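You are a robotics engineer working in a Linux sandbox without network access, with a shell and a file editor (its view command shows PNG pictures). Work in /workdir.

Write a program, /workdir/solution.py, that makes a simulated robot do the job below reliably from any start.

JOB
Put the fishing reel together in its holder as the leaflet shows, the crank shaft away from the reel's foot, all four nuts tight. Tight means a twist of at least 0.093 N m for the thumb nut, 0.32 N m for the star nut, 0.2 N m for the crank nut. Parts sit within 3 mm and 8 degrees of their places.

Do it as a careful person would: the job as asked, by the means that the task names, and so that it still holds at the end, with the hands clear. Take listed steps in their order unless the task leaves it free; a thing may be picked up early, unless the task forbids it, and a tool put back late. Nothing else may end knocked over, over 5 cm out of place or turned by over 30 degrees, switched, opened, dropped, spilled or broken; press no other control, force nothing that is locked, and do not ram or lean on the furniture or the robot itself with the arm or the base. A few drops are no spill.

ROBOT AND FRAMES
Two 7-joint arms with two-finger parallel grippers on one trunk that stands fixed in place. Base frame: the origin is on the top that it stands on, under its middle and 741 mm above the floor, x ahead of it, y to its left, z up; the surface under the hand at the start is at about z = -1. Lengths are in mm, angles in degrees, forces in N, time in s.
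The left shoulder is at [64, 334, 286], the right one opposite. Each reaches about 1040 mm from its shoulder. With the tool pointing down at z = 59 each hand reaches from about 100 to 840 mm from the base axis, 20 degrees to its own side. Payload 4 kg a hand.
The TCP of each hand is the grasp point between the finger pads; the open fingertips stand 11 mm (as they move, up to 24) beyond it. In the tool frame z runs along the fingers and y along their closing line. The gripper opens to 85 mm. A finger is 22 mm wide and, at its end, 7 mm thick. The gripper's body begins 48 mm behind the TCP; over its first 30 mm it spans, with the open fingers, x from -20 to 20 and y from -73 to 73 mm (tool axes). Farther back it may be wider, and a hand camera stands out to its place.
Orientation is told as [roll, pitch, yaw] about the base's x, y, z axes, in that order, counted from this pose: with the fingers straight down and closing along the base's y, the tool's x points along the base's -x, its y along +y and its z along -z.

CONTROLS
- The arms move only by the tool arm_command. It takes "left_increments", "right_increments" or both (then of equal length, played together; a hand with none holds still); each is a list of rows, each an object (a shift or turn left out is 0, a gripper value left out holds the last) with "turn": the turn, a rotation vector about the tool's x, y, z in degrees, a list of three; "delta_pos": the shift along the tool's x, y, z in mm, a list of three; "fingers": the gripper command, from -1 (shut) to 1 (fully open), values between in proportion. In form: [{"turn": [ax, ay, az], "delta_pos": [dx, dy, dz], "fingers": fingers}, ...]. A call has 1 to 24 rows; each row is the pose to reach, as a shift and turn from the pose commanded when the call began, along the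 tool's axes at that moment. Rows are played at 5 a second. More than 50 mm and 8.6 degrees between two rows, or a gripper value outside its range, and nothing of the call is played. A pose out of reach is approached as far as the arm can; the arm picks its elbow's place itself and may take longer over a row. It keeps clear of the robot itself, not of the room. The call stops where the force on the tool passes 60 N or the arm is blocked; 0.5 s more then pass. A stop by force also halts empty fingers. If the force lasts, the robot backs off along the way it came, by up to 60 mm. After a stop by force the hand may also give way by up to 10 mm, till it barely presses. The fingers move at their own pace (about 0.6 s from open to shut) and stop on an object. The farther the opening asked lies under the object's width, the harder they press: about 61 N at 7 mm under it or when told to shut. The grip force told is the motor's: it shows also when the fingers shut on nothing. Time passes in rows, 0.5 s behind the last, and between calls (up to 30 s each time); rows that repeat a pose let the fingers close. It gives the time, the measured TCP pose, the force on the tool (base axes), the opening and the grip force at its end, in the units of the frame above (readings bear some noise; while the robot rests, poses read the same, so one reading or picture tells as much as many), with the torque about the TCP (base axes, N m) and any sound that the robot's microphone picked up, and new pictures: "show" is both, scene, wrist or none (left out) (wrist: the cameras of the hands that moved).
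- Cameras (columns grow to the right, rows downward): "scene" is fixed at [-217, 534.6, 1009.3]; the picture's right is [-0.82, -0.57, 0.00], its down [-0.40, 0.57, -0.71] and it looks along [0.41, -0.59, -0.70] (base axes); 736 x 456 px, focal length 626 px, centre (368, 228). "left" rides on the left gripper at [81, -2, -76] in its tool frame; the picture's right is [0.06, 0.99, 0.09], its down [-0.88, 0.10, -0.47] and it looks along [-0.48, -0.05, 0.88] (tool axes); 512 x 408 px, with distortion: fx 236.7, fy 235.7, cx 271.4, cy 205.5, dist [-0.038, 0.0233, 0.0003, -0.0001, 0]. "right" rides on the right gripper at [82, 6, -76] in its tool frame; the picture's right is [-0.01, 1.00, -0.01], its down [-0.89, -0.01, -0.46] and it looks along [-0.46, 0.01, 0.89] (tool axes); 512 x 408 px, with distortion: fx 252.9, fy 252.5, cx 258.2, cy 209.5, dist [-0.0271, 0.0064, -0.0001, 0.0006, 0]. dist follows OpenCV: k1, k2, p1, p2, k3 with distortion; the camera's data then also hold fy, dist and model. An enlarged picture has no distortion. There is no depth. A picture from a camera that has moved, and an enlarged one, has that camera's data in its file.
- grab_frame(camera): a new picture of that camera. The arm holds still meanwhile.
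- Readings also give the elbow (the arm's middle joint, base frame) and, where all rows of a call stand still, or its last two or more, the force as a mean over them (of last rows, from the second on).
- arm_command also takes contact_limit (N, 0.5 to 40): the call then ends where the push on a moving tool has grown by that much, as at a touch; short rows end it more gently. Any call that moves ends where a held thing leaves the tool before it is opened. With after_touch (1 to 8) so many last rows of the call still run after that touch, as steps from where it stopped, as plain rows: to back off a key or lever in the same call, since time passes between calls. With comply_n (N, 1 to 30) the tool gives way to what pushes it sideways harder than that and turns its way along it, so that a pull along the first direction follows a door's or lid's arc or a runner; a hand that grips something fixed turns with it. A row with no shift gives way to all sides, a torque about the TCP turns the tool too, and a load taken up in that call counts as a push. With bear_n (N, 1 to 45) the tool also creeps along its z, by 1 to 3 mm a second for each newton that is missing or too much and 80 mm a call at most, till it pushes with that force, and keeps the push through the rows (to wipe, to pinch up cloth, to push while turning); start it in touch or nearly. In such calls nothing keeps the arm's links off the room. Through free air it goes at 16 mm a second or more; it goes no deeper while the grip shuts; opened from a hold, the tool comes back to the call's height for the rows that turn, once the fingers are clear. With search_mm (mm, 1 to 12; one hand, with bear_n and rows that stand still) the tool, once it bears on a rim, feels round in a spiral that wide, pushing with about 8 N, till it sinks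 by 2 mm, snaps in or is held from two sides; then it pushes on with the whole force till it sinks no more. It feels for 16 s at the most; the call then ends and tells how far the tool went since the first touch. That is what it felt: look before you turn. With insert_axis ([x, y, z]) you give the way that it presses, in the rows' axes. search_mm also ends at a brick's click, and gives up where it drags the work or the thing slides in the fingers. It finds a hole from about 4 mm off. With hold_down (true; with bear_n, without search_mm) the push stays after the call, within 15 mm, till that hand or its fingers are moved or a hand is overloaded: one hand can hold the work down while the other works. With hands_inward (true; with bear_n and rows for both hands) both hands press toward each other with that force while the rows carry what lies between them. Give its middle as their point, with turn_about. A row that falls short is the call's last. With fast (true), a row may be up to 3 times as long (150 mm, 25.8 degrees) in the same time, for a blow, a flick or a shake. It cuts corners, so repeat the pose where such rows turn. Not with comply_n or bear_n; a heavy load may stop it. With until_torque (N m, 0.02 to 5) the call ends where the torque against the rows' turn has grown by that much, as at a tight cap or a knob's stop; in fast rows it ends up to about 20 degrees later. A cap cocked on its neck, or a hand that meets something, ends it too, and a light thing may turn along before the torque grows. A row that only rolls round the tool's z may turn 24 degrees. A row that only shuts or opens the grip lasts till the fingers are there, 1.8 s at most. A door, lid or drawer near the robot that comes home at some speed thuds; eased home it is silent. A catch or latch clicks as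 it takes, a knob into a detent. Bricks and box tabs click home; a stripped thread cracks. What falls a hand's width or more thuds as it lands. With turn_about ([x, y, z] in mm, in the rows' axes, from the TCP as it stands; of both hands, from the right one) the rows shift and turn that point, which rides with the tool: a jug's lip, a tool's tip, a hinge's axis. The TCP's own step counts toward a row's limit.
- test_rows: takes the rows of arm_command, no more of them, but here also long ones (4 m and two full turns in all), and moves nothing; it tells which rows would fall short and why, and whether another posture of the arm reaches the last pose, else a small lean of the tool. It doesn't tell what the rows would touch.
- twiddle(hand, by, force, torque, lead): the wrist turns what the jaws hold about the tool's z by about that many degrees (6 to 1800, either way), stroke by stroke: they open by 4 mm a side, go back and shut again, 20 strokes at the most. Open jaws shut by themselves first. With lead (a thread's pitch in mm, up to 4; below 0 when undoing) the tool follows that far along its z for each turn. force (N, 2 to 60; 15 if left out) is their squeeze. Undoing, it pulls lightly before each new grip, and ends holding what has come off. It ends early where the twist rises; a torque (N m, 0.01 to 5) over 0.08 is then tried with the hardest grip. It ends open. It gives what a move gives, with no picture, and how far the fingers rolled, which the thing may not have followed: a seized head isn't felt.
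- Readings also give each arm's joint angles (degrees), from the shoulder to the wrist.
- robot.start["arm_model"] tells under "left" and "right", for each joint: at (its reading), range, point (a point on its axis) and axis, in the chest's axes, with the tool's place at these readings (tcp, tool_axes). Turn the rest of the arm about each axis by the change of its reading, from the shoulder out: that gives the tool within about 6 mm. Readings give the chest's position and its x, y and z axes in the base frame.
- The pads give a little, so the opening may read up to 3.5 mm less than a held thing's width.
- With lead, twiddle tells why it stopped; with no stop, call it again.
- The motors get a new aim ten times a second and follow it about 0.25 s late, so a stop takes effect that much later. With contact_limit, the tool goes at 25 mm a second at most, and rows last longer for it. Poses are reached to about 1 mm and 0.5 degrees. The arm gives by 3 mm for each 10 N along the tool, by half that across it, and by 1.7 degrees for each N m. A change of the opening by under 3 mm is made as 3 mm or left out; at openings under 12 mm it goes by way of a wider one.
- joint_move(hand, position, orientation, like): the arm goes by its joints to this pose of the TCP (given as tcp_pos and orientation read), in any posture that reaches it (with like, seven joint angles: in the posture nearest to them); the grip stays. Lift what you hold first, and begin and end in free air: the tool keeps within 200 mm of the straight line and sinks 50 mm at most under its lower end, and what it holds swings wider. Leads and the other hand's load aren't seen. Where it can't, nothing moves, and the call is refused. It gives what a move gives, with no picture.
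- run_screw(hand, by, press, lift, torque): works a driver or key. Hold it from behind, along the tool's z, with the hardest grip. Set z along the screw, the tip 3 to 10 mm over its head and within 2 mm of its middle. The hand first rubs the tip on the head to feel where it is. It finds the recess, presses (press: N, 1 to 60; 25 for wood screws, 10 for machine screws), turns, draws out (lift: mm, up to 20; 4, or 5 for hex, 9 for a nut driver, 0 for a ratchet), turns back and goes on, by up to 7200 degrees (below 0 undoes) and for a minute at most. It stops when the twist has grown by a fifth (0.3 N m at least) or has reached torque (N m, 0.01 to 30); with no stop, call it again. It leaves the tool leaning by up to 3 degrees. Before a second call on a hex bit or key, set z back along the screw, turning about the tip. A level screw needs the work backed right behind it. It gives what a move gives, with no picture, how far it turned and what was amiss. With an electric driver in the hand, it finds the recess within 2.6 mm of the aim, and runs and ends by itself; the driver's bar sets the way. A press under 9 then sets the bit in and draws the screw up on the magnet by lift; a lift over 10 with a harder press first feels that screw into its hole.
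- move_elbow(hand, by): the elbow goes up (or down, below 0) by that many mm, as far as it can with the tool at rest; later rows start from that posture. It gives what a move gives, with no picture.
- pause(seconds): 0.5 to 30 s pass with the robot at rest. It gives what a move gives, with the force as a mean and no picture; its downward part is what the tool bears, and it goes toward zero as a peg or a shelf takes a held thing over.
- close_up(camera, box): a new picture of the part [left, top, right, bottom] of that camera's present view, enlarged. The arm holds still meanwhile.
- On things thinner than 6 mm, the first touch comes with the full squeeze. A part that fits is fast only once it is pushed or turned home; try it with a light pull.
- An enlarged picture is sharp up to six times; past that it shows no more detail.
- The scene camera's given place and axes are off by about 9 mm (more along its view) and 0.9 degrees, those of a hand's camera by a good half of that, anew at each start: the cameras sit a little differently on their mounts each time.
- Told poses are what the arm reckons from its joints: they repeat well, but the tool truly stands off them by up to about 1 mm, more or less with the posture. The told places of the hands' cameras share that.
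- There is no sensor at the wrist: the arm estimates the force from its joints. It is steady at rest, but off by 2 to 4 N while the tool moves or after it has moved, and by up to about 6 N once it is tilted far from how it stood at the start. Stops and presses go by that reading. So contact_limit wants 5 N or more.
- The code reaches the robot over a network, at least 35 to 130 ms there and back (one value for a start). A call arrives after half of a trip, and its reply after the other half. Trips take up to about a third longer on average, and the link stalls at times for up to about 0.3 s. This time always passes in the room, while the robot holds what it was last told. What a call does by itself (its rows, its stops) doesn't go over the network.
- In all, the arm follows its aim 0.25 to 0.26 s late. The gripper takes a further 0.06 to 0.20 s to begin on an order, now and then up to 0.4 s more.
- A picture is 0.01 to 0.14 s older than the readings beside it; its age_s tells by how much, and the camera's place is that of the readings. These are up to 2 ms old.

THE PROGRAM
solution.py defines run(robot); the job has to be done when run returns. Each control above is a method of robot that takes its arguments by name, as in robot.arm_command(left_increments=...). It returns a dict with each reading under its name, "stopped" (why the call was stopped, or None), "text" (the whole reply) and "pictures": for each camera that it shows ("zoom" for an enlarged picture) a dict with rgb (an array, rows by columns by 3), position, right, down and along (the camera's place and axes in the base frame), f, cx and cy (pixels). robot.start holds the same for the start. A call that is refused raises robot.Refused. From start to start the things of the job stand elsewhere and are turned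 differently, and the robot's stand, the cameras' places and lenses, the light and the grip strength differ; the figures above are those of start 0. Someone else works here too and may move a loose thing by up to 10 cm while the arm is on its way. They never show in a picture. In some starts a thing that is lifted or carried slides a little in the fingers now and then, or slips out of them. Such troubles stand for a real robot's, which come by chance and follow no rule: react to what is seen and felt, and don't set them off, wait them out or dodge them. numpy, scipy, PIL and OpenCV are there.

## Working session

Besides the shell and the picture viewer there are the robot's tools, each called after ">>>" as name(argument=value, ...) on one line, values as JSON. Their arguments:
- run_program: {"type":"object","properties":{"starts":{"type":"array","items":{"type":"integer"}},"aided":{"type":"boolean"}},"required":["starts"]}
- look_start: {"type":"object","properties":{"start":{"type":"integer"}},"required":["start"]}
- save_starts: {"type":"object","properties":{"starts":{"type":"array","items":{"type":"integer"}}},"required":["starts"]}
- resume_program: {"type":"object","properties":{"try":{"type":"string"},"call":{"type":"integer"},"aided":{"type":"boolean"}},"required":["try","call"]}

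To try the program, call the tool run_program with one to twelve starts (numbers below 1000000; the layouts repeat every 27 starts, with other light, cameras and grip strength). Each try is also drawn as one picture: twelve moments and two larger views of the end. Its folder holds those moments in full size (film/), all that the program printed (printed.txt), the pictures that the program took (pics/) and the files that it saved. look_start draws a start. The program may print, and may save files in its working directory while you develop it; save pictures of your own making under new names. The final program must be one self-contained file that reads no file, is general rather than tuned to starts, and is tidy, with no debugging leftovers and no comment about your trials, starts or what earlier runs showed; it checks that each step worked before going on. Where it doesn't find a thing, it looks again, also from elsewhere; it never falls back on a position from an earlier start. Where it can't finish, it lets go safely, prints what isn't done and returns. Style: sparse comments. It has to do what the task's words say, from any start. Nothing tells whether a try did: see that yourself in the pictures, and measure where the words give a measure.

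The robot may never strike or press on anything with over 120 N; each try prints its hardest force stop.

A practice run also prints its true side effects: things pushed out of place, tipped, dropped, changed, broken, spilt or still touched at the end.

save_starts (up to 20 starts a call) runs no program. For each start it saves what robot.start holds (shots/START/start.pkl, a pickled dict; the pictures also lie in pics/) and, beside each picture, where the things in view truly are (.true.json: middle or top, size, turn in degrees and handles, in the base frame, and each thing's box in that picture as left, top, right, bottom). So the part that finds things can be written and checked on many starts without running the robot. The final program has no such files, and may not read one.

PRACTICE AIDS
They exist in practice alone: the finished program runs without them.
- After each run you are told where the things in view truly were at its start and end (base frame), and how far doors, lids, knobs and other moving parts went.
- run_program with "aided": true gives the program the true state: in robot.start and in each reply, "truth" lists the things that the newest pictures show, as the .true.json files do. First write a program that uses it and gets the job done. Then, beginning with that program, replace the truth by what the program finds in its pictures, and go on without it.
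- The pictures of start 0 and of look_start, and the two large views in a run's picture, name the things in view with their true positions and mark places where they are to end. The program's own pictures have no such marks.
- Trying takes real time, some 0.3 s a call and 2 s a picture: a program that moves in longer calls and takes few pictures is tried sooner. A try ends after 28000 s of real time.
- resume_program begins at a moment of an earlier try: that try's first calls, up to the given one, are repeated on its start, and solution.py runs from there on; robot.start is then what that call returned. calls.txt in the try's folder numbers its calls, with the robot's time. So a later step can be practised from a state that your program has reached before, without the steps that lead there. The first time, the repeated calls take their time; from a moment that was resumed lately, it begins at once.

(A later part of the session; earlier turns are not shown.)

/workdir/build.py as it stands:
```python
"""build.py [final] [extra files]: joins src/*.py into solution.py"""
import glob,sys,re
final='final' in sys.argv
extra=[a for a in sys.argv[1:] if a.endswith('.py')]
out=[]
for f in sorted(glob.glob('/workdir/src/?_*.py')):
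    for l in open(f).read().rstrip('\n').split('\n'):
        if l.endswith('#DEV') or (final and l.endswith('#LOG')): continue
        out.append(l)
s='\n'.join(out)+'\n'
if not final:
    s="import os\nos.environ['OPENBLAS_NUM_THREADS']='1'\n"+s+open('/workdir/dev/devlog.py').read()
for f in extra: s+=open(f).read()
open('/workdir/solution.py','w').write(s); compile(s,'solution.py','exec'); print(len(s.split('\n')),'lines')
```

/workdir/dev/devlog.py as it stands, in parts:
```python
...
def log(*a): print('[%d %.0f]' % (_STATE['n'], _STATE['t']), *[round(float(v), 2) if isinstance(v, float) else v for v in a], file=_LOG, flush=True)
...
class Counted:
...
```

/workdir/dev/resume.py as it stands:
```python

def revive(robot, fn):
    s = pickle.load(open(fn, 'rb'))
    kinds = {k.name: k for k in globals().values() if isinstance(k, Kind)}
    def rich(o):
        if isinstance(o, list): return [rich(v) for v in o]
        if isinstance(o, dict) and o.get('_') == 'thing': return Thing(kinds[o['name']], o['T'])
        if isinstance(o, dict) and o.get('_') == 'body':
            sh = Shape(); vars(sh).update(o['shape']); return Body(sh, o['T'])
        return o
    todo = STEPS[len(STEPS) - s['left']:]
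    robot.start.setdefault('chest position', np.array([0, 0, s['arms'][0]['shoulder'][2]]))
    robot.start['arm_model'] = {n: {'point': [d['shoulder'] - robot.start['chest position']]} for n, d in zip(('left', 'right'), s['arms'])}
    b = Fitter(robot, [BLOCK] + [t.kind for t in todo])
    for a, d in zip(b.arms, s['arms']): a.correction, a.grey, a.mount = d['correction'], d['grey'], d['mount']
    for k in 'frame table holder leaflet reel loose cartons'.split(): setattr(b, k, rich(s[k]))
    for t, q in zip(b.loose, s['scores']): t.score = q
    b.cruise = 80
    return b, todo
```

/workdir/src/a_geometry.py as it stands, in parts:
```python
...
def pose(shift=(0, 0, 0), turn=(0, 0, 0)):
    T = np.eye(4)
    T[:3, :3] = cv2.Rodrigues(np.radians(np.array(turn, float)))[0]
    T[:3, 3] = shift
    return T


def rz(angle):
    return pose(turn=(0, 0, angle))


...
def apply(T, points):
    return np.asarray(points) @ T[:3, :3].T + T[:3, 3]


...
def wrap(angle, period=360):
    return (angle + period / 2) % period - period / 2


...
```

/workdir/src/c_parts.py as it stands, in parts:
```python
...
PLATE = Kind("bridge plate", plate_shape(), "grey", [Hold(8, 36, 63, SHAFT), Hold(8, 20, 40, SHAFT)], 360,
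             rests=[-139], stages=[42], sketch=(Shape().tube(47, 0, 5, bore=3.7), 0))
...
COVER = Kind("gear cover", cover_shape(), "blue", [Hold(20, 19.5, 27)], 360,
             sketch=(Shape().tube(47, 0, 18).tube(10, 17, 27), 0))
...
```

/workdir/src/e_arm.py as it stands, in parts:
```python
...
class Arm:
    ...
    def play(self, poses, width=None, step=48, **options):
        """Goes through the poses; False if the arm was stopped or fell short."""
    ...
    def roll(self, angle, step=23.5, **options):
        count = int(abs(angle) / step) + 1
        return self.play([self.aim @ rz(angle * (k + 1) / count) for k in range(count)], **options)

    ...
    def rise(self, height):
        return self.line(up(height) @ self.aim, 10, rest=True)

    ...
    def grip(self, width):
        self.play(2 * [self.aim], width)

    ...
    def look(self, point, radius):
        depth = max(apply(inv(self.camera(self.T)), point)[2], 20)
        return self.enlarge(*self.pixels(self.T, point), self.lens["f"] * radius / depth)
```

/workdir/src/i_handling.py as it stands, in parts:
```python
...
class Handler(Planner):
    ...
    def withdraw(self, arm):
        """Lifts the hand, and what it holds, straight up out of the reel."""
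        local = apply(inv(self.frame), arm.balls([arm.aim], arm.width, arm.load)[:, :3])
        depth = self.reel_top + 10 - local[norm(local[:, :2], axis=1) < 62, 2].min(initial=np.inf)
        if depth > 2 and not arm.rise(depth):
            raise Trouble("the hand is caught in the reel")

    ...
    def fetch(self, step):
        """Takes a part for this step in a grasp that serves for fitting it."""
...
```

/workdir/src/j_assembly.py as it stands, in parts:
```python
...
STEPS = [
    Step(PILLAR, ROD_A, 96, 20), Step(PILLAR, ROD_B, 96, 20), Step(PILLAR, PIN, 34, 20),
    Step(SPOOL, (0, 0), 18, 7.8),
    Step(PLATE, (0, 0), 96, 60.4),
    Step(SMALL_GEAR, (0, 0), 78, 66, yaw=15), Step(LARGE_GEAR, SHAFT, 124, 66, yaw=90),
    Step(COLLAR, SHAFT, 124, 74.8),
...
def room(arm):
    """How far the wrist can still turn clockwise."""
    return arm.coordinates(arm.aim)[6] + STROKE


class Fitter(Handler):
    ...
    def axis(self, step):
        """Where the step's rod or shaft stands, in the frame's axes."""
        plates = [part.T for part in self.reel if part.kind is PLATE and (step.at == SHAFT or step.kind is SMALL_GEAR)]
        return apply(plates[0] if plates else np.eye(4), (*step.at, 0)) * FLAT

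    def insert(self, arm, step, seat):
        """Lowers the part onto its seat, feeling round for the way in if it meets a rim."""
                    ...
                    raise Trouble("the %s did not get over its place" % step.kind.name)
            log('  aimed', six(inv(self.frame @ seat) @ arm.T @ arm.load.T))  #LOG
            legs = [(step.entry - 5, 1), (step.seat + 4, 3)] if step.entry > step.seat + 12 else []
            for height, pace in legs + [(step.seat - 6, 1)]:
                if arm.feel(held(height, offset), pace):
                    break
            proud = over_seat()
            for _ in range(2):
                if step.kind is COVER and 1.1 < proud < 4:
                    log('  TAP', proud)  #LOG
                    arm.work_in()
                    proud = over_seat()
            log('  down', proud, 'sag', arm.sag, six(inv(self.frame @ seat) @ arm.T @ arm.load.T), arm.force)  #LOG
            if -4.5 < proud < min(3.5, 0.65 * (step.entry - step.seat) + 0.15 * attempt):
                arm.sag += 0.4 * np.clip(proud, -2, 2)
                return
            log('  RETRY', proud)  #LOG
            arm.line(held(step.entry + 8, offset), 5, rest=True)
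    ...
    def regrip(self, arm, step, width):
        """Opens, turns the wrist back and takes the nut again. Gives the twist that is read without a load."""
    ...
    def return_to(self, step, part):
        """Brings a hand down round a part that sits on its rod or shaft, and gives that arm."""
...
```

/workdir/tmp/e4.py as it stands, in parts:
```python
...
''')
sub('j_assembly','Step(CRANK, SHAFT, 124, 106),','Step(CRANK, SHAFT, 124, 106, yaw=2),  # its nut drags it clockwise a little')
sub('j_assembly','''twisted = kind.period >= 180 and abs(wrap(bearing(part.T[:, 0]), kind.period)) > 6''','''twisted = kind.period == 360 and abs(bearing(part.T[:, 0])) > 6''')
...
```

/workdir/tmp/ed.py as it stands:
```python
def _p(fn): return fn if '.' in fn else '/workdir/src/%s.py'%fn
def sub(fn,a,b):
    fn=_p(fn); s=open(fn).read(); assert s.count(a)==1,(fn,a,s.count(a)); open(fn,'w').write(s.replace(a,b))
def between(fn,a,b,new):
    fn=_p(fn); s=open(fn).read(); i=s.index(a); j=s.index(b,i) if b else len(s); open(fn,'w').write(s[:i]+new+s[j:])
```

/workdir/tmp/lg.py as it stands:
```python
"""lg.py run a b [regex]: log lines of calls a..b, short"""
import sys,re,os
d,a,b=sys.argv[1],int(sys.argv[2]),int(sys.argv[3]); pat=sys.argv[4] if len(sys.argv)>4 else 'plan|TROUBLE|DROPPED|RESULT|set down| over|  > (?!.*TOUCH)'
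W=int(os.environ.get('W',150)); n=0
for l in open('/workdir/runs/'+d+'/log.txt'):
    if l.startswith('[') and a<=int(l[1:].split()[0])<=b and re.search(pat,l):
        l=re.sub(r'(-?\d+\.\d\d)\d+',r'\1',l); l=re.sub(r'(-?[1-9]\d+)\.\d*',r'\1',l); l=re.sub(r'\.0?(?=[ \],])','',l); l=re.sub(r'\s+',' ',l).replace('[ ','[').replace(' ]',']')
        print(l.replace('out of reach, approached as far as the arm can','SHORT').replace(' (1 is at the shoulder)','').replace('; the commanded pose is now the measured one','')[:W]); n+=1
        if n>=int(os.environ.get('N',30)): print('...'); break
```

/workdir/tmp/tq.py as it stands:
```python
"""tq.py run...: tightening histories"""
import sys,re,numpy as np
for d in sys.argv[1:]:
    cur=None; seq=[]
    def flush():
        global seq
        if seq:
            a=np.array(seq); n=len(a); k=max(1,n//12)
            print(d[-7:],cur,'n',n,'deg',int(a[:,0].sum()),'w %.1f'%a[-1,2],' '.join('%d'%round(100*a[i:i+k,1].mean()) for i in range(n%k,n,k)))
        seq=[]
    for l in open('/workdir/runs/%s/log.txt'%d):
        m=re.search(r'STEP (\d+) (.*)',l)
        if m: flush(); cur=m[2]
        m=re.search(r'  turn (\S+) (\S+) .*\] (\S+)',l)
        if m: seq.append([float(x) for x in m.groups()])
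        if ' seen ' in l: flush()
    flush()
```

```bash
cd /workdir/tmp && for s in 207 208 209 210 211 212 213 214 215 216; do python3 st.py 044_start$s | cut -c1-230; done; python3 tq.py 044_start2{07,08,09,10,11,12,13,14,15,16} | cut -c1-150
```

```text
044_start207 5 small gear@394 141s: R0 !gear_has_moved^ study(.52>.62 0x) R0
8 gear cover@589 125s: L0 slip !on_its_way^ study(.69>.67 0x) R0
11 star nut@948 239s: R0 slip !on_its_way^ study(.54>.53 0x) L0
044_start208 6 large gear@472 134s: L0 slip !on_its_way^ study(.46>.5 0x) L0
8 gear cover@606 188s: R0>0 slip !on_its_way^ study(.7>.62 0x) L0
044_start209 4 bridge plate@379 116s: L0 retry20.89 retry20.87 retry35.48 retry21.47 retry20.62 retry35.54 retry35.6 retry22.07
044_start210 
044_start211 3 spool@381 117s: R0 slip !on_its_way^ study(.58>.6 21x) L21
4 bridge plate@471 86s: R0 retry22.09 retry22.07 retry22.53
8 gear cover@702 172s: R0 slip !on_its_way^ study(.68>.65 0x) R0 retry16.43 retry16.39 retry16.74
9 thumb nut@834 179s: R0 retry6.94
044_start212 0 pillar@220 98s: study(.54>.55 90x) R0
4 bridge plate@441 70s: L0 retry21.2
044_start213 3 spool@350 215s: L0>0^ study(.6>.6 0x) R0 slip !on_its_way^ study(.61>.63 0x) R0
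044_start214 4 bridge plate@399 66s: L0 retry20.15 retry21.72
5 small gear@455 187s:^^^^^^ study(.47>.6 0x) R0
8 gear cover@721 141s: R0 !cover_has_moved^ study(.53>.53 0x) R0
9 thumb nut@801 237s: study(.55>.58 0x) L0
10 thumb nut@941 204s: L0 retry6.89
13 crank nut@1222 217s: study(.49>.55 0x) R0
044_start215 4 bridge plate@377 71s: R0 retry20.85 retry21.72 retry20.22
6 large gear@478 164s: L0 !gear_has_moved^ study(.62>.58 0x) R0>0 R0
8 gear cover@649 126s: study(.69>.66 0x) R0>0 R0
9 thumb nut@740 217s: study(.66>.58 0x) study(.55>.56 0x) R0
12 crank@1099 107s: study(.6>.57 0x) L0
13 crank nut@1179 228s: study(.54>.52 0x) R0
044_start216 5 small gear@400 149s: R0 !gear_has_moved^ study(.65>.63 0x) R0>0 R0
6 large gear@502 78s: study(.61>.58 0x) R0
8 gear cover@605 120s: L0>0 !the_left_arm L0
11 star nut@905 276s: study(.57>.58 0x) R0 slip !on_its_way^ study(.55>.6 0x) R0
13 crank nut@1163 233s: study(.53>.61 0x) R0
tart207 thumb nut n 22 deg 197 w 17.6 7 17 12 9 -7 14 3 5 5 5 5 20 46 23 18 39 24 25 27 33 25 49
tart207 thumb nut n 24 deg 299 w 18.0 2 -2 1 12 2 14 10 6 16 14 14 21
tart207 star nut n 16 deg 195 w 41.6 13 3 1 -1 8 14 16 -1 9 14 -3 23 48 68 101 91
tart207 crank nut n 21 deg 240 w 20.0 -2 -2 0 1 6 -6 -1 15 8 3 4 8 23 29 36 34 34 27 18 41 55
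tart208 thumb nut n 19 deg 199 w 17.7 6 1 -3 1 12 -5 -3 0 -5 9 15 8 30 28 24 23 36 35 37
tart208 thumb nut n 29 deg 286 w 17.7 3 4 -3 -6 2 12 8 19 29 26 26 22 29 46
tart208 star nut n 17 deg 199 w 41.5 -6 -6 -3 1 4 7 12 -1 -6 0 1 14 45 60 78 101 95
tart208 crank nut n 16 deg 182 w 19.0 9 -4 8 -1 -4 8 6 -6 21 26 13 29 23 62 57 60
tart209 thumb nut n 20 deg 247 w 17.2 7 -3 -1 7 8 0 -12 -8 1 2 2 7 24 23 23 6 0 20 9 11
tart209 thumb nut n 23 deg 313 w 17.5 -22 -15 -1 -8 -22 -17 -7 1 -21 -4 -6 0 -2 4 -6 3 13 11 20 5 -3 12 -10
tart209 star nut n 19 deg 208 w 41.9 -11 -6 -4 -11 -18 -15 4 14 0 0 5 26 45 55 62 67 83 76 92
tart209 crank nut n 21 deg 236 w 20.1 13 -1 0 1 3 17 0 15 11 13 3 10 22 42 44 33 30 26 13 27 25
tart210 thumb nut n 23 deg 241 w 17.7 2 -16 -23 -20 -13 -10 -19 -16 -23 -32 -19 -14 9 13 21 40 33 27 19 27 22 48 62
tart210 thumb nut n 25 deg 260 w 17.3 -6 -2 -8 13 4 9 13 25 28 18 27 42
tart210 star nut n 18 deg 202 w 41.1 7 -5 -15 -11 -2 -4 -10 -10 -5 5 -15 11 48 56 77 82 81 80
tart210 crank nut n 16 deg 193 w 20.1 -11 -6 -3 0 -7 3 13 11 5 9 10 5 32 47 51 60
tart211 thumb nut n 19 deg 236 w 18.0 10 -16 -6 -7 -3 -7 2 -1 0 2 1 4 5 24 21 -9 14 35 34
tart211 thumb nut n 24 deg 290 w 18.0 0 2 0 -2 2 8 20 13 18 20 0 8
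tart211 star nut n 19 deg 199 w 41.6 -2 7 8 5 5 5 8 7 1 10 4 34 41 81 74 78 72 83 94
tart211 crank nut n 18 deg 248 w 19.2 4 -1 -9 -14 -18 -21 -26 -16 -19 -24 -13 -5 20 11 -18 13 20 -3
tart212 thumb nut n 17 deg 205 w 17.3 12 -2 -5 5 0 -1 6 -7 -5 0 -7 11 13 20 37 39 41
tart212 thumb nut n 22 deg 272 w 17.3 -15 -18 -7 -14 -4 0 -16 9 1 5 -10 -10 1 -6 -1 8 21 15 16 42 42 28
tart212 star nut n 19 deg 208 w 41.8 1 -7 2 -4 4 5 3 -3 -3 4 10 22 43 65 59 60 88 83 94
tart212 crank nut n 17 deg 194 w 19.4 -8 -4 6 -6 -4 -4 1 -4 -4 -6 -3 3 40 38 54 54 52
tart213 thumb nut n 16 deg 198 w 17.1 -14 -13 -2 -4 1 3 -10 -1 0 3 1 -2 14 31 34 42
tart213 thumb nut n 23 deg 280 w 17.1 11 -2 9 10 3 6 -2 -3 2 9 14 -1 2 12 12 12 8 8 19 23 34 38 36
tart213 star nut n 19 deg 196 w 41.5 -20 -24 -13 -7 0 -7 -21 -1 -7 -8 7 35 53 72 73 69 92 74 101
tart213 crank nut n 19 deg 213 w 19.2 3 6 -11 -1 4 -5 -16 -2 0 -14 -9 -7 8 34 49 38 41 64 58
tart214 thumb nut n 26 deg 235 w 17.6 0 -3 0 -13 -4 0 11 32 26 18 36 24 43
tart214 thumb nut n 26 deg 271 w 17.6 12 10 0 11 15 12 12 12 20 22 16 18 42
tart214 star nut n 18 deg 204 w 41.6 -4 2 -5 -3 -9 -14 -14 -5 2 6 20 25 51 48 68 91 75 101
tart214 crank nut n 19 deg 214 w 19.7 1 4 -3 -20 -14 -6 -8 -18 -9 -9 -6 -6 21 41 31 37 57 50 54
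tart215 thumb nut n 21 deg 255 w 17.1 -3 6 -1 1 -4 -10 -1 1 -4 -1 3 1 3 29 14 18 2 27 20 3 17
tart215 thumb nut n 28 deg 307 w 17.5 -2 -8 2 12 14 8 20 14 15 28 15 8 19 11
tart215 star nut n 17 deg 196 w 41.6 4 -1 1 -1 3 -4 -1 -3 -1 -4 14 27 60 61 66 81 93
tart215 crank nut n 19 deg 247 w 19.9 -10 -6 -1 3 4 1 -8 -9 -4 2 -6 -16 7 15 24 13 37 27 29
tart216 thumb nut n 20 deg 222 w 17.6 13 18 19 7 -3 -4 18 10 11 10 3 3 10 5 17 17 23 37 34 38
tart216 thumb nut n 29 deg 278 w 17.6 4 10 -3 2 16 12 17 26 14 26 18 24 25 43
tart216 star nut n 18 deg 195 w 41.6 8 -4 4 7 -1 -2 -2 1 -5 11 10 31 53 71 76 79 84 98
tart216 crank nut n 18 deg 209 w 19.6 1 0 -11 -2 -8 -4 0 2 -12 -1 10 8 18 28 47 53 48 67
```

View /workdir/runs/044_start212/film.png

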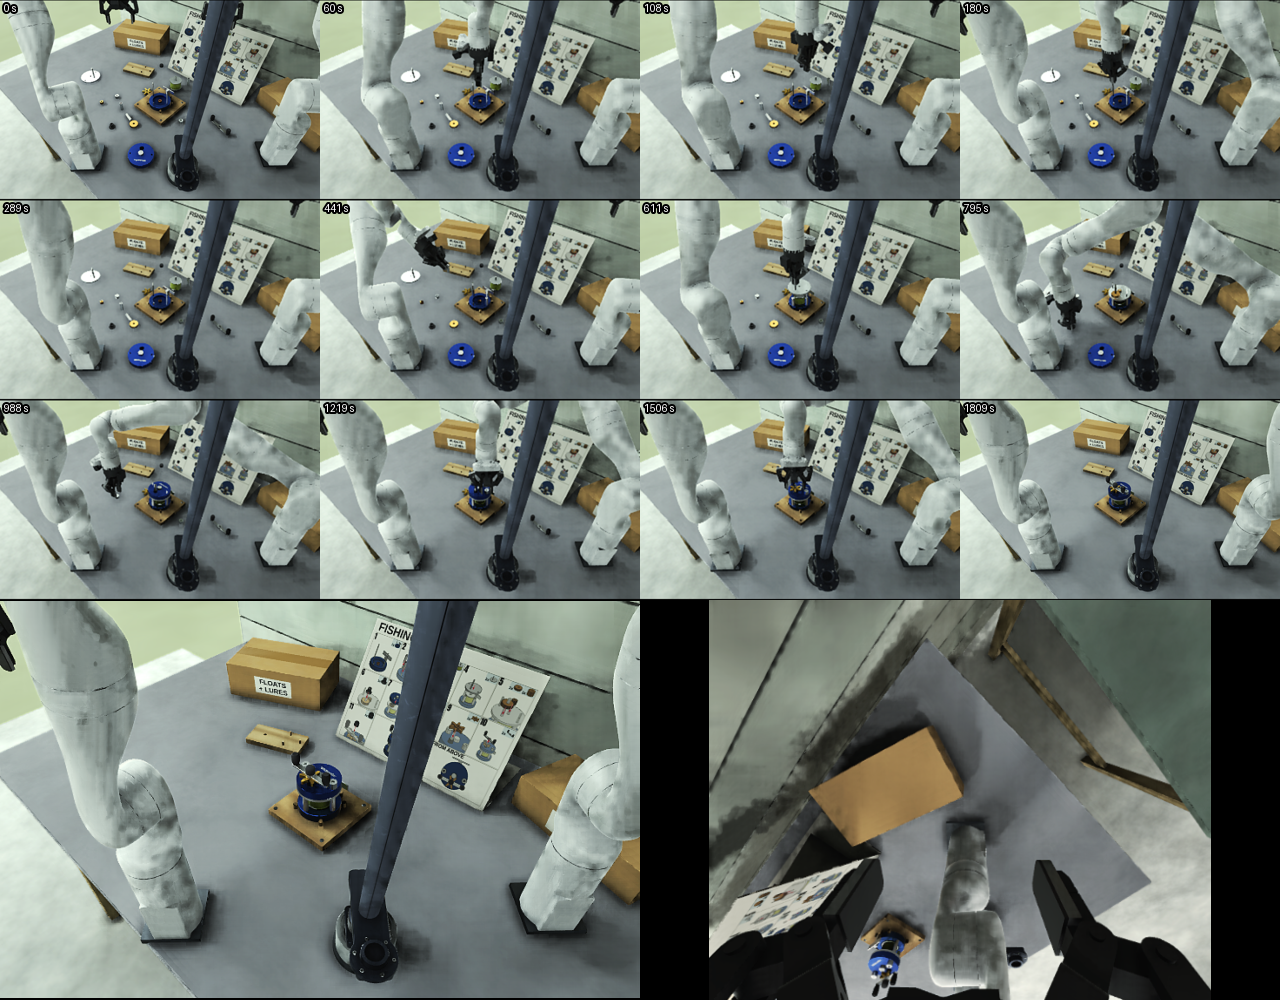

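```bash
cd /workdir/tmp && W=110 N=40 python3 lg.py 044_start212 0 2000 'seen|STEP' | paste - - | cut -c1-150; echo; W=150 N=60 python3 lg.py 044_start209 379 500 'aimed|down|gripped'; ls ../runs/044_start209/state_* | tr '\n' ' ' | sed 's/..\/runs\/044_start209\///g'; ls ../dev; grep -n "recheck\|again" ../dev/exp3.py ../exp3.py ../old/exp3.py 2>/dev/null | head
```

```text
[220 246] STEP -1 room 	[220 246] STEP 0 pillar 
[287 344] seen 0.69 [-0.48 0.59 0.3 -0.05 0.04 0] 	[287 344] STEP 1 pillar 
[323 392] seen 0.64 [-0.18 -0.12 0.2 -0.06 -0 -0] 	[323 392] STEP 2 pillar 
[396 499] seen 0.71 [-0.19 -0.09 0.01 0.04 0.11 -0] 	[396 499] STEP 3 spool 
[441 560] seen 0.67 [-0.01 -0.35 0.01 -0.08 -0.08 0] 	[441 560] STEP 4 bridge plate 
[498 630] seen 0.71 [-0.01 -0.04 0.09 -0.14 0.07 0.15] 	[498 630] STEP 5 small gear 
[556 707] seen 0.63 [-0.01 -0.09 0.12 0.07 0.18 0.16] 	[556 707] STEP 6 large gear 
[604 773] seen 0.54 [-0.54 0.17 0.04 0.07 -0.06 0.44] 	[604 773] STEP 7 drag collar 
[645 826] seen 0.56 [-0.12 0.35 0.28 0.22 0.05 -0] 	[645 826] STEP 8 gear cover 
[724 972] seen 0.66 [-0.62 0.05 0.16 0.02 0.04 0.2] 	[724 972] STEP 9 thumb nut 
[823 1148] seen 0.64 [-0.82 -0.53 0.36 -0.21 0.02 -0] 	[823 1148] STEP 10 thumb nut 
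[931 1333] seen 0.58 [-1.06 0.68 1.02 0 -0.08 -0] 	[931 1333] STEP 11 star nut 
[1059 1550] seen 0.61 [-0.27 0.04 0.16 0.02 0.2 11] 	[1059 1550] STEP 12 crank 
[1112 1633] seen 0.52 [-0.42 0.55 -0.55 -0.12 -0.06 -0.06] 	[1112 1633] STEP 13 crank nut 
[1212 1797] seen 0.53 [-0.44 -0.35 0.76 0.02 0.27 -0] 	

[392 500] gripped 7.6 0.72 [-0.66 -0.11 -0.21 0.14 0.28 -0.38] bias [0.31 -0.05 -0.66 -0.08 -0.25 -0.04] at [-0.9 0.07 10] 
[406 519] aimed [-0.01 -0.2 99 0.05 0.1 -0.27] 
[409 523] down 20 sag 0.69 [-0.88 -0.31 81 -0.05 0.2 0.03] [0.8 0.7 -0.7] 
[416 528] aimed [0.09 0 100 0.13 -0.2 -0.09] 
[419 532] down 20 sag 0.69 [-0.17 -0.15 81 0.24 0 -0.09] [0.9 -1.8 -0.9] 
[426 537] aimed [-0.97 0.68 100 0.12 0.01 0.41] 
[428 540] down 35 sag 0.69 [-0.64 0.95 96 0.12 -0.1 -0.19] [0.8 -1.9 1] 
[435 544] aimed [1.66 -0.62 99 -0.1 0.01 -0.09] 
[438 548] down 21 sag 0.69 [-0.08 -0.99 82 -0.1 0.01 -0.09] [1.8 -0.8 0.3] 
[445 553] aimed [-0.78 -1.18 99 -0.22 0.01 0.27] 
[448 557] down 20 sag 0.69 [-0.98 -0.71 81 0.08 0.31 -0.24] [0.3 -0.7 -0.8] 
[455 562] aimed [1.05 1.23 100 0.16 -0.39 -0.09] 
[457 565] down 35 sag 0.69 [0.2 1.31 96 0.06 0.21 -0.1] [0.1 -0.7 1.8] 
[464 569] aimed [-1.17 1.25 99 0.15 -0.19 -0.18] 
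[466 571] down 35 sag 0.69 [-1.71 2.28 96 0.35 0.01 -0.18] [1.6 -1.6 0.6] 
[473 576] aimed [-0.98 -1.12 100 0.03 -0.09 -0.21] 
[476 580] down 22 sag 0.69 [-1.61 -0.2 83 1.19 0.11 -0.9] [1.4 -1 2.6] 
[483 585] aimed [-0.44 -1.49 99 0.16 0.12 0.25] 
[487 592] down 0.29 sag 0.69 [-0.53 -1.72 61 -0.14 -0.08 0.26] [0.5 -0.5 0.8] 
state_1017.pkl state_204.pkl state_243.pkl state_279.pkl state_329.pkl state_379.pkl state_492.pkl state_527.pkl state_577.pkl state_614.pkl state_651.pkl state_770.pkl state_880.pkl state_981.pkl base0.py
base1.py
devlog.py
exp1.py
exp2.py
exp3.py
exp4.py
exp5.py
resume.py
x1.py
x2.py
x3.py
x4.py
x5.py
x6.py
x7.py
x8.py
x9.py
```

```bash
cd /workdir && cat dev/devlog.py; grep STEP runs/044_start209/log.txt | tr '\n' ';'
```

```text
import pickle, time, os
np.set_printoptions(precision=2, suppress=True, linewidth=200)
_LOG = open('log.txt', 'w'); _STATE = {'t': 0, 'n': 0}
def log(*a): print('[%d %.0f]' % (_STATE['n'], _STATE['t']), *[round(float(v), 2) if isinstance(v, float) else v for v in a], file=_LOG, flush=True)
def six(T): return np.r_[T[:3, 3], turn_of(T)]
def note_reply(arm, reply):
    _STATE['t'] = reply['t']
    extra = [l for l in reply['text'].split('\n') if not l.startswith(('t:', 'left_', 'right_', 'chest', 'left joints', 'right joints'))]
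    _STATE[arm.name] = arm
    if extra or reply['stopped']: log('    >', ' | '.join(extra).replace('the force on the tool changed by as much as was asked; the commanded pose now lies on the row\'s line, as far along as the tool got', 'TOUCH')[:300])
class Counted:
    def __init__(s, r): s.r = r; s.start = r.start; s.Refused = r.Refused; watch(r.start, True)
    def __getattr__(s, k):
        def f(**a):
            r = getattr(s.r, k)(**a); _STATE['n'] += 1
            if r.get('truth'): watch(r)
            if _STATE['t'] > CAP: raise Capped()
            return r
        return f
def snap(tag, view, items):
    k = 1.5
    im = cv2.resize((255 * (view.rgb / 255.) ** .8).astype('u1'), None, fx=k, fy=k, interpolation=cv2.INTER_CUBIC)
    for (shape, T), col in zip(items, [(255, 0, 0), (0, 255, 0), (255, 0, 255), (0, 255, 255)] * 9):
        for u, v in visible_edges(view, shape, T, 7)[1]:
            cv2.circle(im, (int(((u + .5) * k - .5) * 16), int(((v + .5) * k - .5) * 16)), 16, col, -1, cv2.LINE_AA, 4)
    os.makedirs('snaps', exist_ok=True)
    cv2.imwrite('snaps/%04d_%s.jpg' % (_STATE['n'], tag.replace(' ', '_')), im[::-1, ::-1, ::-1])

def plain(o):
    if isinstance(o, View): return dict(_='view', rgb=o.rgb, f=o.f, centre=o.centre, told=o.told, T=o.T, cast=o.grey, tool=getattr(o, 'tool', None), screens=plain(o.screens))
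    if isinstance(o, Thing): return dict(_='thing', name=o.kind.name, T=o.T)
    if isinstance(o, Body): return dict(_='body', T=o.T, shape={k: v for k, v in vars(o.shape).items() if k in ('tubes', 'blocks', 'corners')})
    if isinstance(o, dict): return {k: plain(v) for k, v in o.items()}
    if isinstance(o, (list, tuple)): return [plain(v) for v in o]
    return o
KEEP = False
def keep(tag, o):
    if KEEP: pickle.dump((tag, plain(o)), open('kept.pkl', 'ab'))

def checkpoint(b, todo):
    pickle.dump(plain(dict(frame=b.frame, table=b.table, holder=b.holder, leaflet=b.leaflet, reel=b.reel, loose=b.loose, scores=[t.score for t in b.loose], cartons=b.cartons, left=len(todo),
        arms=[dict(correction=a.correction, grey=a.grey, mount=a.mount, shoulder=a.shoulder, T=a.T, lens={k: a.lens[k] for k in ('f', 'cx', 'cy')}) for a in b.arms])), open('state_%d.pkl' % _STATE['n'], 'wb'))

_SEEN = []
_NAMES = {'pillar': 'spacer pillar', 'spool': 'line spool', 'crank': 'double crank', 'block': 'spool block'}
def watch(r, quiet=False):
    truth = r.get('truth') or []
    _STATE['truth'] = truth = truth['things'] if isinstance(truth, dict) else truth
    hands = [a.T[:3, 3] for a in (_STATE.get('left'), _STATE.get('right')) if a is not None and getattr(a, 'load', None)]
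    for t in truth:
        if 'centre' not in t: continue
        c = np.array(t['centre'])
        if not any(n == t['name'] and norm(c - p) < 4 for n, p in _SEEN) and not any(norm(c - h) < 45 for h in hands):
            if not quiet: log('      TRUE', t['name'], c, 'yaw', t.get('yaw'), 'tilt', t.get('tilt'), 'was', [p.tolist() for n, p in _SEEN if n == t['name'] and norm(c - p) < 110][-2:])
            _SEEN.append((t['name'], c))
def truly(kind, T):
    m = apply(T, kind.middle + (np.array([0, 5, 0]) if kind is FRAME else 0))
    c = [t for t in _STATE.get('truth', []) if t['name'] == _NAMES.get(kind.name, kind.name)]
    if not c: return ''
    t = min(c, key=lambda t: norm(t['centre'] - m))
    return '| true %s yaw %.0f tilt %s' % ((t['centre'] - m).round(1), wrap(t['yaw'] - bearing(T[:, 0]), kind.period or 1e-3), t['tilt'])

def finish():
    import resource
    log('END', time.process_time(), 'rss', resource.getrusage(resource.RUSAGE_SELF).ru_maxrss // 1024)

CAP = 5000
class Capped(BaseException): pass
_run = run
def run(robot):
    try: _run(robot)
    except Capped: print('CAPPED'); finish()
[204 245] STEP -1 room;[204 245] STEP 0 pillar;[243 304] STEP 1 pillar;[279 348] STEP 2 pillar;[329 413] STEP 3 spool;[379 481] STEP 4 bridge plate;[492 597] STEP 5 small gear;[527 642] STEP 6 large gear;[577 709] STEP 7 drag collar;[614 753] STEP 8 gear cover;[651 805] STEP 9 thumb nut;[770 1009] STEP 10 thumb nut;[880 1214] STEP 11 star nut;[981 1383] STEP 12 crank;[1017 1432] STEP 13 crank nut;
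```

```bash
cd /workdir/tmp && python3 - <<'E'
from ed import *
sub('j_assembly','''                if step.kind is COVER and 1.1 < proud < 4:
''','''                if step.kind in (PLATE, COVER) and 1.1 < proud < step.entry - step.seat - 6:
''')
E
cd .. && cat dev/x8.py; cat > dev/x10.py <<'E'

def run(robot):
    robot = Counted(robot)
    b, todo = revive(robot, '/workdir/runs/044_start209/state_379.pkl')
    for a in b.arms: a.sag = 0.69
    step = todo[0]
    arm = b.fetch(step)
    seat = pose(b.axis(step)) @ arm.grasp.seat
    for off in ((0, 0), (0, 0), (0.8, 0), (-0.8, 0), (0, -2.5), (0, 0)):
        log('TRY', off)
        b.insert(arm, step, pose((*off, 0)) @ seat)
        b.withdraw(arm)
E
python3 build.py dev/resume.py dev/x10.py
```

```text
def run(robot):
    robot = Counted(robot)
    b, todo = revive(robot, '/workdir/runs/033_start173/state_575.pkl')
    for t in b.loose: t.certain = True
    b.assemble(todo[:1])
    print('done', [six(p.T).round(1) for p in b.reel[-1:]])
2395 lines
```

>>> resume_program(try="044_start209", call=379, aided=true)

```text
start 209: the program ran to its end; ended at 703 s after 120 calls; force stops 0; side effects: fr bridge is still touched; picture: runs/045_start209/film.png
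truly, at the start (base frame, mm): spacer pillar middle [373.0, 301.0, 15.0], turned 143.0 degrees; spacer pillar middle [374.0, -18.0, 15.0], turned 103.0 degrees; spacer pillar middle [441.0, 173.0, 15.0], turned -96.0 degrees; line spool middle [657.0, 92.0, 30.0], turned -1.0 degrees; bridge plate middle [332.0, 395.0, 27.0], turned 48.0 degrees; small gear middle [485.0, 165.0, 1.0], turned -151.0 degrees; large gear middle [266.0, 190.0, -1.0], turned 50.0 degrees; drag collar middle [74.0, 154.0, 4.0], turned -109.0 degrees; gear cover middle [190.0, 44.0, 8.0], turned -143.0 degrees; double crank middle [265.0, -88.0, 10.0], turned 165.0 degrees; thumb nut middle [407.0, -86.0, 2.0], turned 83.0 degrees; thumb nut middle [523.0, 71.0, 2.0], turned 162.0 degrees; star nut middle [526.0, 15.0, 1.0], turned -77.0 degrees; crank nut middle [317.0, -143.0, 3.0], turned -117.0 degrees; leaflet middle [563.0, -182.0, 127.0], turned -138.0 degrees; reel frame middle [379.0, 100.0, 59.0], turned -139.0 degrees
truly, at the end (base frame, mm): spacer pillar middle [405.0, 129.0, 51.0], turned 142.0 degrees; spacer pillar middle [348.0, 76.0, 51.0], turned 146.0 degrees; spacer pillar middle [349.0, 132.0, 51.0], turned -68.0 degrees; line spool middle [376.0, 103.0, 54.0], turned 57.0 degrees; bridge plate middle [375.0, 100.0, 147.0], turned -137.0 degrees; small gear middle [485.0, 165.0, 1.0], turned -151.0 degrees; large gear middle [266.0, 190.0, -1.0], turned 50.0 degrees; drag collar middle [74.0, 154.0, 4.0], turned -109.0 degrees; gear cover middle [190.0, 44.0, 8.0], turned -143.0 degrees; double crank middle [265.0, -88.0, 10.0], turned 165.0 degrees; thumb nut middle [407.0, -86.0, 2.0], turned 83.0 degrees; thumb nut middle [523.0, 71.0, 2.0], turned 162.0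 degrees; star nut middle [526.0, 15.0, 1.0], turned -77.0 degrees; crank nut middle [317.0, -143.0, 3.0], turned -117.0 degrees; reel frame middle [379.0, 99.0, 59.0], turned -137.0 degrees; spool block middle [607.0, 180.0, 8.0], turned -152.0 degrees
```

```bash
cd /workdir/tmp && W=190 N=70 python3 lg.py 045_start209 0 900 'TRY|down|gripped|TAP|felt|sank|TROUBLE|over'
```

```text
[21 524] hover 0.76 [-0.36 0.09 0.09 -0.08 0.06 0.28] 
[23 528] over 0.73 [0.23 -0.22 -0.55 -0.15 -0.06 -0.01] z 0.35 | true [-0.8 -0.5 0.7] yaw 0 tilt 0 
[28 535] gripped 7.6 0.73 [-0.41 0.1 -0.17 0.04 0.26 0.04] bias [0.33 -0.02 -0.55 -0.03 -0.3 -0.01] at [-0.3 -0.11 10] 
[30 536] TRY (0, 0) 
[46 561] down 0.01 sag 0.69 [-0.06 0.33 61 0.23 0.01 -0.04] [-0.1 -1 0.5] 
[47 563] TRY (0, 0) 
[58 573] TAP 21 
[61 592] down -0.17 sag 0.7 [-0.18 0.05 60 -0.24 0.13 -0.18] [0.1 0.3 4.1] 
[62 595] TRY (0.8, 0) 
[73 604] TAP 20 
[76 623] down -0.11 sag 0.63 [-0.3 0.1 60 -0.17 0.15 1.1] [-1 0.4 0.3] 
[77 626] TRY (-0.8, 0) 
[88 635] TAP 21 
[91 655] down 0.14 sag 0.58 [1.24 0.19 61 -0.33 0.26 -0.2] [1.8 1.3 3] 
[92 657] TRY (0, -2.5) 
[104 670] down 0.06 sag 0.64 [0.08 0.84 61 -0.06 0.06 -0.09] [1.9 -0.2 1.2] 
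[105 672] TRY (0, 0) 
[116 681] TAP 21 
[119 700] down 0.2 sag 0.66 [0.66 0.41 61 -0.24 0.25 -0.22] [1.1 1.9 2.6] 
```

```bash
cd /workdir; cat > dev/x11.py <<'E'

def run(robot):
    robot = Counted(robot)
    b, todo = revive(robot, '/workdir/runs/044_start209/state_880.pkl')
    for step, part in zip(STEPS[9:11], b.reel[-2:]):
        arm = b.return_to(step, part)
        place = apply(b.frame, part.middle)
        def yaw():
            arm.look(place, 20)
            c = [t for t in _STATE['truth'] if t['name'] == 'thumb nut']
            return min(c, key=lambda t: norm(t['centre'] - place))['yaw']
        idle = b.regrip(arm, step, step.opening)
        arm.roll(100)
        arm.grip(0); arm.grip(0)
        y0 = yaw()
        for sign, n in ((1, 10), (-1, 18), (1, 24)):
            out = []
            for k in range(n):
                arm.play(2 * [arm.aim @ rz(6 * sign)])
                out.append('%d:%d' % (-wrap(yaw() - y0), 100 * (arm.twist - idle)))
            print(step.at, sign, ' '.join(out))
        arm.grip(step.opening); arm.rise(70)
E
python3 build.py dev/resume.py dev/x11.py
```

```text
2405 lines
```

>>> resume_program(try="044_start209", call=880, aided=true)

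```text
start 209: the program ran to its end; ended at 1414 s after 261 calls; force stops 0; side effects: none; picture: runs/046_start209/film.png
truly, at the start (base frame, mm): spacer pillar middle [373.0, 301.0, 15.0], turned 143.0 degrees; spacer pillar middle [374.0, -18.0, 15.0], turned 103.0 degrees; spacer pillar middle [441.0, 173.0, 15.0], turned -96.0 degrees; line spool middle [657.0, 92.0, 30.0], turned -1.0 degrees; bridge plate middle [332.0, 395.0, 27.0], turned 48.0 degrees; small gear middle [485.0, 165.0, 1.0], turned -151.0 degrees; large gear middle [266.0, 190.0, -1.0], turned 50.0 degrees; drag collar middle [74.0, 154.0, 4.0], turned -109.0 degrees; gear cover middle [190.0, 44.0, 8.0], turned -143.0 degrees; double crank middle [265.0, -88.0, 10.0], turned 165.0 degrees; thumb nut middle [407.0, -86.0, 2.0], turned 83.0 degrees; thumb nut middle [523.0, 71.0, 2.0], turned 162.0 degrees; star nut middle [526.0, 15.0, 1.0], turned -77.0 degrees; crank nut middle [317.0, -143.0, 3.0], turned -117.0 degrees; leaflet middle [563.0, -182.0, 127.0], turned -138.0 degrees; reel frame middle [379.0, 100.0, 59.0], turned -139.0 degrees
truly, at the end (base frame, mm): spacer pillar middle [407.0, 129.0, 51.0], turned 138.0 degrees; spacer pillar middle [352.0, 136.0, 51.0], turned -71.0 degrees; line spool middle [377.0, 105.0, 54.0], turned 53.0 degrees; bridge plate middle [377.0, 106.0, 103.0], turned -140.0 degrees; drag collar middle [361.0, 124.0, 95.0], turned -26.0 degrees; gear cover middle [377.0, 105.0, 90.0], turned -140.0 degrees; double crank middle [265.0, -88.0, 10.0], turned 165.0 degrees; thumb nut middle [407.0, 130.0, 102.0], turned -162.0 degrees; thumb nut middle [346.0, 80.0, 101.0], turned -163.0 degrees; star nut middle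 [526.0, 15.0, 1.0], turned -77.0 degrees; crank nut middle [317.0, -143.0, 3.0], turned -117.0 degrees; reel frame middle [380.0, 101.0, 59.0], turned -141.0 degrees; spool block middle [607.0, 180.0, 8.0], turned -152.0 degrees; leaflet middle [563.0, -182.0, 127.0], turned -138.0 degrees
(-39, 0) 1 0:-8 0:-5 0:5 0:2 1:-5 1:-1 1:0 1:-3 1:10 1:10
(-39, 0) -1 1:-8 1:-17 -1:-7 -2:-19 -3:-8 -3:-13 -3:-8 -3:-20 -5:-31 -11:-27 -17:-3 -23:-17 -29:-19 -35:-12 -41:-17 -47:-7 -53:-13 -59:-15
(-39, 0) 1 -54:-13 -48:0 -43:2 -38:4 -33:3 -28:5 -23:2 -19:3 -14:4 -9:12 -8:8 -8:-11 -8:-10 -8:-5 -7:11 -5:8 -5:5 -5:-2 -5:-9 -5:6 -4:5 -4:5 -3:9 -3:-1
(39, 0) 1 0:-8 0:-21 0:1 0:-10 1:2 1:-6 1:-12 1:-14 1:12 1:-6
(39, 0) -1 1:-29 1:-29 0:-29 -6:-29 -12:-39 -18:-28 -23:-36 -29:-28 -35:-25 -41:-36 -47:-23 -53:-31 -59:-25 -65:-7 -71:-26 -77:-40 -83:-23 -89:-23
(39, 0) 1 -86:-20 -81:-13 -75:-30 -69:-32 -64:-15 -58:-20 -52:-21 -47:-12 -41:-11 -36:-25 -30:-8 -25:1 -20:-1 -15:2 -10:0 -9:7 -8:-7 -8:-25 -8:-16 -8:-12 -5:-8 -5:-9 -5:-22 -5:-26
```

```bash
cd /workdir && cat > dev/x11.py <<'E'

def run(robot):
    robot = Counted(robot)
    b, todo = revive(robot, '/workdir/runs/044_start209/state_880.pkl')
    for step, part in zip(STEPS[9:11], b.reel[-2:]):
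        arm = b.return_to(step, part)
        place = apply(b.frame, part.middle)
        def yaw():
            arm.look(place, 20)
            c = [t for t in _STATE['truth'] if t['name'] == 'thumb nut']
            f = [t for t in _STATE['truth'] if t['name'] == 'gear cover']
            return min(c, key=lambda t: norm(t['centre'] - place))['yaw'] - f[0]['yaw']
        y0 = yaw()
        for limit, pace in ((0.2, 8), (0.25, 8), (0.3, 8), (0.4, 8), (0.25, 23.5), (0.3, 23.5), (0.4, 23.5), (0.5, 23.5), (0.7, 23.5), (0.7, 23.5)):
            idle = b.regrip(arm, step, 0); arm.grip(0)
            r = robot.pause(seconds=0.5)
            before = room(arm)
            ok = arm.roll(140, pace, until_torque=limit)
            print(step.at, limit, pace, 'STOP' * (not ok), 'went', round(before - room(arm)), 'nut', round(-wrap(yaw() - y0)), 'twist', round(arm.twist - idle, 2), r[arm.name + '_finger_force'], (inv(b.frame) @ arm.T)[:3, 3].round(1))
        arm.grip(step.opening); arm.rise(70)
E
python3 build.py dev/resume.py dev/x11.py
```

```text
2403 lines
```

>>> resume_program(try="044_start209", call=880, aided=true)

```text
start 209: the program ran to its end; ended at 1488 s after 197 calls; force stops 0; side effects: none; picture: runs/047_start209/film.png
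truly, at the start (base frame, mm): spacer pillar middle [373.0, 301.0, 15.0], turned 143.0 degrees; spacer pillar middle [374.0, -18.0, 15.0], turned 103.0 degrees; spacer pillar middle [441.0, 173.0, 15.0], turned -96.0 degrees; line spool middle [657.0, 92.0, 30.0], turned -1.0 degrees; bridge plate middle [332.0, 395.0, 27.0], turned 48.0 degrees; small gear middle [485.0, 165.0, 1.0], turned -151.0 degrees; large gear middle [266.0, 190.0, -1.0], turned 50.0 degrees; drag collar middle [74.0, 154.0, 4.0], turned -109.0 degrees; gear cover middle [190.0, 44.0, 8.0], turned -143.0 degrees; double crank middle [265.0, -88.0, 10.0], turned 165.0 degrees; thumb nut middle [407.0, -86.0, 2.0], turned 83.0 degrees; thumb nut middle [523.0, 71.0, 2.0], turned 162.0 degrees; star nut middle [526.0, 15.0, 1.0], turned -77.0 degrees; crank nut middle [317.0, -143.0, 3.0], turned -117.0 degrees; leaflet middle [563.0, -182.0, 127.0], turned -138.0 degrees; reel frame middle [379.0, 100.0, 59.0], turned -139.0 degrees
truly, at the end (base frame, mm): spacer pillar middle [407.0, 129.0, 51.0], turned 137.0 degrees; spacer pillar middle [353.0, 136.0, 51.0], turned -72.0 degrees; line spool middle [377.0, 105.0, 54.0], turned 53.0 degrees; bridge plate middle [377.0, 106.0, 103.0], turned -141.0 degrees; drag collar middle [362.0, 124.0, 95.0], turned -27.0 degrees; gear cover middle [377.0, 105.0, 90.0], turned -140.0 degrees; double crank middle [265.0, -88.0, 10.0], turned 165.0 degrees; thumb nut middle [407.0, 130.0, 102.0], turned -172.0 degrees; thumb nut middle [347.0, 81.0, 101.0], turned -175.0 degrees; star nut middle [526.0, 15.0, 1.0], turned -77.0 degrees; crank nut middle [317.0, -143.0, 3.0], turned -117.0 degrees; reel frame middle [380.0, 101.0, 59.0], turned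 -141.0 degrees; spool block middle [607.0, 180.0, 8.0], turned -152.0 degrees; leaflet middle [563.0, -182.0, 127.0], turned -138.0 degrees
(-39, 0) 0.2 8 STOP went 1 nut -1 twist -0.07 37.9 [-39.  -0. 112.]
(-39, 0) 0.25 8 STOP went 3 nut -1 twist -0.12 38.1 [-39.5  -0.4 111.9]
(-39, 0) 0.3 8 STOP went 31 nut 0 twist 0.04 37.7 [-38.8  -0.  111.4]
(-39, 0) 0.4 8  went 140 nut 1 twist 0.0 37.5 [-39.   -0.1 112.5]
(-39, 0) 0.25 23.5 STOP went 6 nut 1 twist -0.03 37.7 [-38.9  -0.5 111.4]
(-39, 0) 0.3 23.5  went 140 nut 2 twist -0.01 37.6 [-39.4   1.1 111.8]
(-39, 0) 0.4 23.5  went 140 nut 3 twist 0.07 37.8 [-39.6   0.8 112.2]
(-39, 0) 0.5 23.5  went 140 nut 3 twist -0.08 38.0 [-40.7  -0.1 112.2]
(-39, 0) 0.7 23.5  went 140 nut 3 twist 0.04 37.9 [-40.1   0.4 111.5]
(-39, 0) 0.7 23.5  went 140 nut 4 twist 0.21 38.0 [-39.8   0.9 112. ]
(39, 0) 0.2 8 STOP went 0 nut 0 twist -0.03 37.6 [ 39.   -0.5 111.8]
(39, 0) 0.25 8  went 140 nut 3 twist -0.08 37.9 [ 38.8  -0.1 111.1]
(39, 0) 0.3 8  went 140 nut 4 twist 0.27 38.0 [ 39.2  -0.2 111.6]
(39, 0) 0.4 8  went 140 nut 5 twist -0.2 38.3 [ 38.8   0.1 111.3]
(39, 0) 0.25 23.5 STOP went 3 nut 5 twist 0.14 37.5 [ 39.6   0.2 112. ]
(39, 0) 0.3 23.5 STOP went 93 nut 6 twist -0.16 37.3 [ 38.4  -0.3 111.3]
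(39, 0) 0.4 23.5  went 140 nut 7 twist -0.01 37.7 [ 39.2  -0.2 111.2]
(39, 0) 0.5 23.5  went 140 nut 7 twist 0.11 37.7 [ 38.6   0.3 111.6]
(39, 0) 0.7 23.5  went 140 nut 8 twist 0.18 37.8 [ 39.1  -0.  112.4]
(39, 0) 0.7 23.5  went 140 nut 8 twist 0.05 37.6 [ 39.   -0.2 112.7]
```

```bash
cd /workdir/tmp; python3 tq.py $(cd ../runs; ls -d 036* 039* 032* 031*) | grep "crank nut" | cut -c1-150; grep -m3 -h "finger_force" ../runs/044_start211/*.txt | head; ls ../runs/044_start211 | grep -v state; ls ../runs/044_start211/state_* | sed 's/.*state_//' | sort -n | tail -2; tail -2 ../runs/044_start211/calls.txt
```

```text
tart100 crank nut n 36 deg 287 w 19.1 3 5 3 18 33 45 39 30 33 38 38 22
tart103 crank nut n 23 deg 231 w 19.6 -5 7 10 7 9 1 -2 11 -1 12 7 26 42 35 39 31 31 16 47 39 30 29 14
tart105 crank nut n 17 deg 204 w 19.2 -1 -5 -2 -10 0 -1 -2 -4 1 -7 3 18 24 40 32 55 68
start84 crank nut n 20 deg 219 w 19.4 -5 -5 2 6 -4 3 -1 -6 6 0 4 21 26 33 21 28 49 50 45 58
start91 crank nut n 17 deg 194 w 19.2 -10 15 15 2 17 30 5 4 10 2 -4 8 29 34 42 59 57
start95 crank nut n 18 deg 201 w 19.6 14 6 -2 15 12 -11 -4 23 -7 3 12 9 12 46 47 40 52 59
start97 crank nut n 17 deg 201 w 19.2 4 0 -3 11 3 2 -2 3 -1 7 4 17 30 29 49 46 58
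tart108 crank nut n 21 deg 247 w 19.6 -7 2 8 -4 2 2 5 1 -4 -2 2 1 22 40 30 22 16 30 34 20 6
tart110 crank nut n 18 deg 188 w 19.5 -10 -10 -17 -4 -7 -5 -7 -7 -10 -1 1 27 43 45 42 52 50 51
tart114 crank nut n 22 deg 272 w 19.6 -7 -4 4 -16 -4 -4 1 10 4 -3 3 7 0 18 18 31 31 22 16 35 26 8
tart116 crank nut n 17 deg 200 w 19.2 -6 -19 -6 -9 -21 -17 -9 5 -12 -16 -9 0 20 46 48 52 58
tart117 crank nut n 18 deg 204 w 19.1 -12 -14 7 10 16 21 -5 -5 -8 4 -2 12 38 28 30 53 58 66
tart120 crank nut n 15 deg 184 w 19.3 12 -3 -4 -6 1 -4 -5 5 -2 -7 8 19 59 58 66
tart121 crank nut n 22 deg 230 w 19.5 -16 -17 -4 -2 -22 -15 -18 -2 -10 -14 -18 -4 23 44 30 43 41 30 14 41 37 30
tart125 crank nut n 17 deg 197 w 19.6 -12 -24 -28 -27 -10 -18 -12 -8 -5 -5 -9 17 35 34 51 50 54
tart126 crank nut n 17 deg 211 w 19.3 2 -4 -7 -4 -7 0 -7 -1 2 -15 12 0 3 34 33 65 62
tart128 crank nut n 19 deg 224 w 19.6 3 18 4 7 -6 7 7 -1 1 3 22 -9 -1 20 29 28 58 62 70
tart189 crank nut n 18 deg 200 w 19.0 -6 -8 -12 -8 3 -3 4 2 5 9 0 20 28 37 47 49 49 53
tart190 crank nut n 16 deg 183 w 19.2 15 11 12 15 9 0 5 11 4 12 15 26 48 51 48 52
tart191 crank nut n 16 deg 190 w 19.2 14 4 -4 1 6 -7 1 -7 0 -10 7 18 36 55 53 48
tart192 crank nut n 26 deg 260 w 19.6 -6 10 12 0 4 -6 31 37 32 18 46 30 20
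tart193 crank nut n 16 deg 176 w 19.6 3 5 -8 -17 -14 -1 -4 1 -1 4 27 38 40 53 44 55
tart194 crank nut n 16 deg 192 w 19.6 14 -12 -1 4 -6 2 10 -1 -2 4 -8 7 44 36 61 65
tart195 crank nut n 18 deg 198 w 20.0 3 9 13 -11 14 -2 -11 7 -10 5 -4 26 21 49 42 41 57 68
tart197 crank nut n 19 deg 188 w 19.6 8 13 8 -9 18 5 13 14 7 0 18 38 35 44 42 46 46 55 56
tart198 crank nut n 17 deg 192 w 19.2 1 16 9 4 -2 -2 -6 11 3 8 8 20 44 39 40 61 51
tart199 crank nut n 18 deg 191 w 19.5 23 1 -1 7 20 6 22 14 -2 17 12 7 32 56 36 38 53 62
tart200 crank nut n 18 deg 212 w 19.1 2 19 -11 -10 -22 -28 -20 -23 3 -1 -2 -7 -5 41 32 40 42 68
tart201 crank nut n 17 deg 193 w 19.2 9 16 7 6 10 10 4 12 9 9 4 21 30 47 52 46 66
tart202 crank nut n 18 deg 216 w 19.1 5 7 -7 5 -7 5 7 -2 8 2 -1 5 7 17 43 54 46 54
tart203 crank nut n 16 deg 190 w 19.2 -7 -1 10 -3 -10 -10 -14 -7 -16 6 -2 12 39 53 54 57
tart204 crank nut n 22 deg 207 w 19.2 2 -9 -8 -6 -14 -2 -10 -1 -1 -4 -8 9 44 50 46 40 40 37 34 52 51 50
tart206 crank nut n 31 deg 228 w 20.0 8 1 -4 10 9 22 39 45 47 48 48 38 40 47 59
tart223 crank nut n 18 deg 208 w 19.7 -3 -4 -14 1 0 -2 0 -2 3 0 3 12 32 23 39 49 50 55
tart250 crank nut n 24 deg 237 w 19.5 -16 -9 -7 -2 4 14 35 40 34 26 32 9
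calls.txt
film
film.png
log.txt
pics
printed.txt
snaps
solution.py
1197.pkl
1246.pkl
1371 1884.6 s arm_command
1372 1885.7 s arm_command
```

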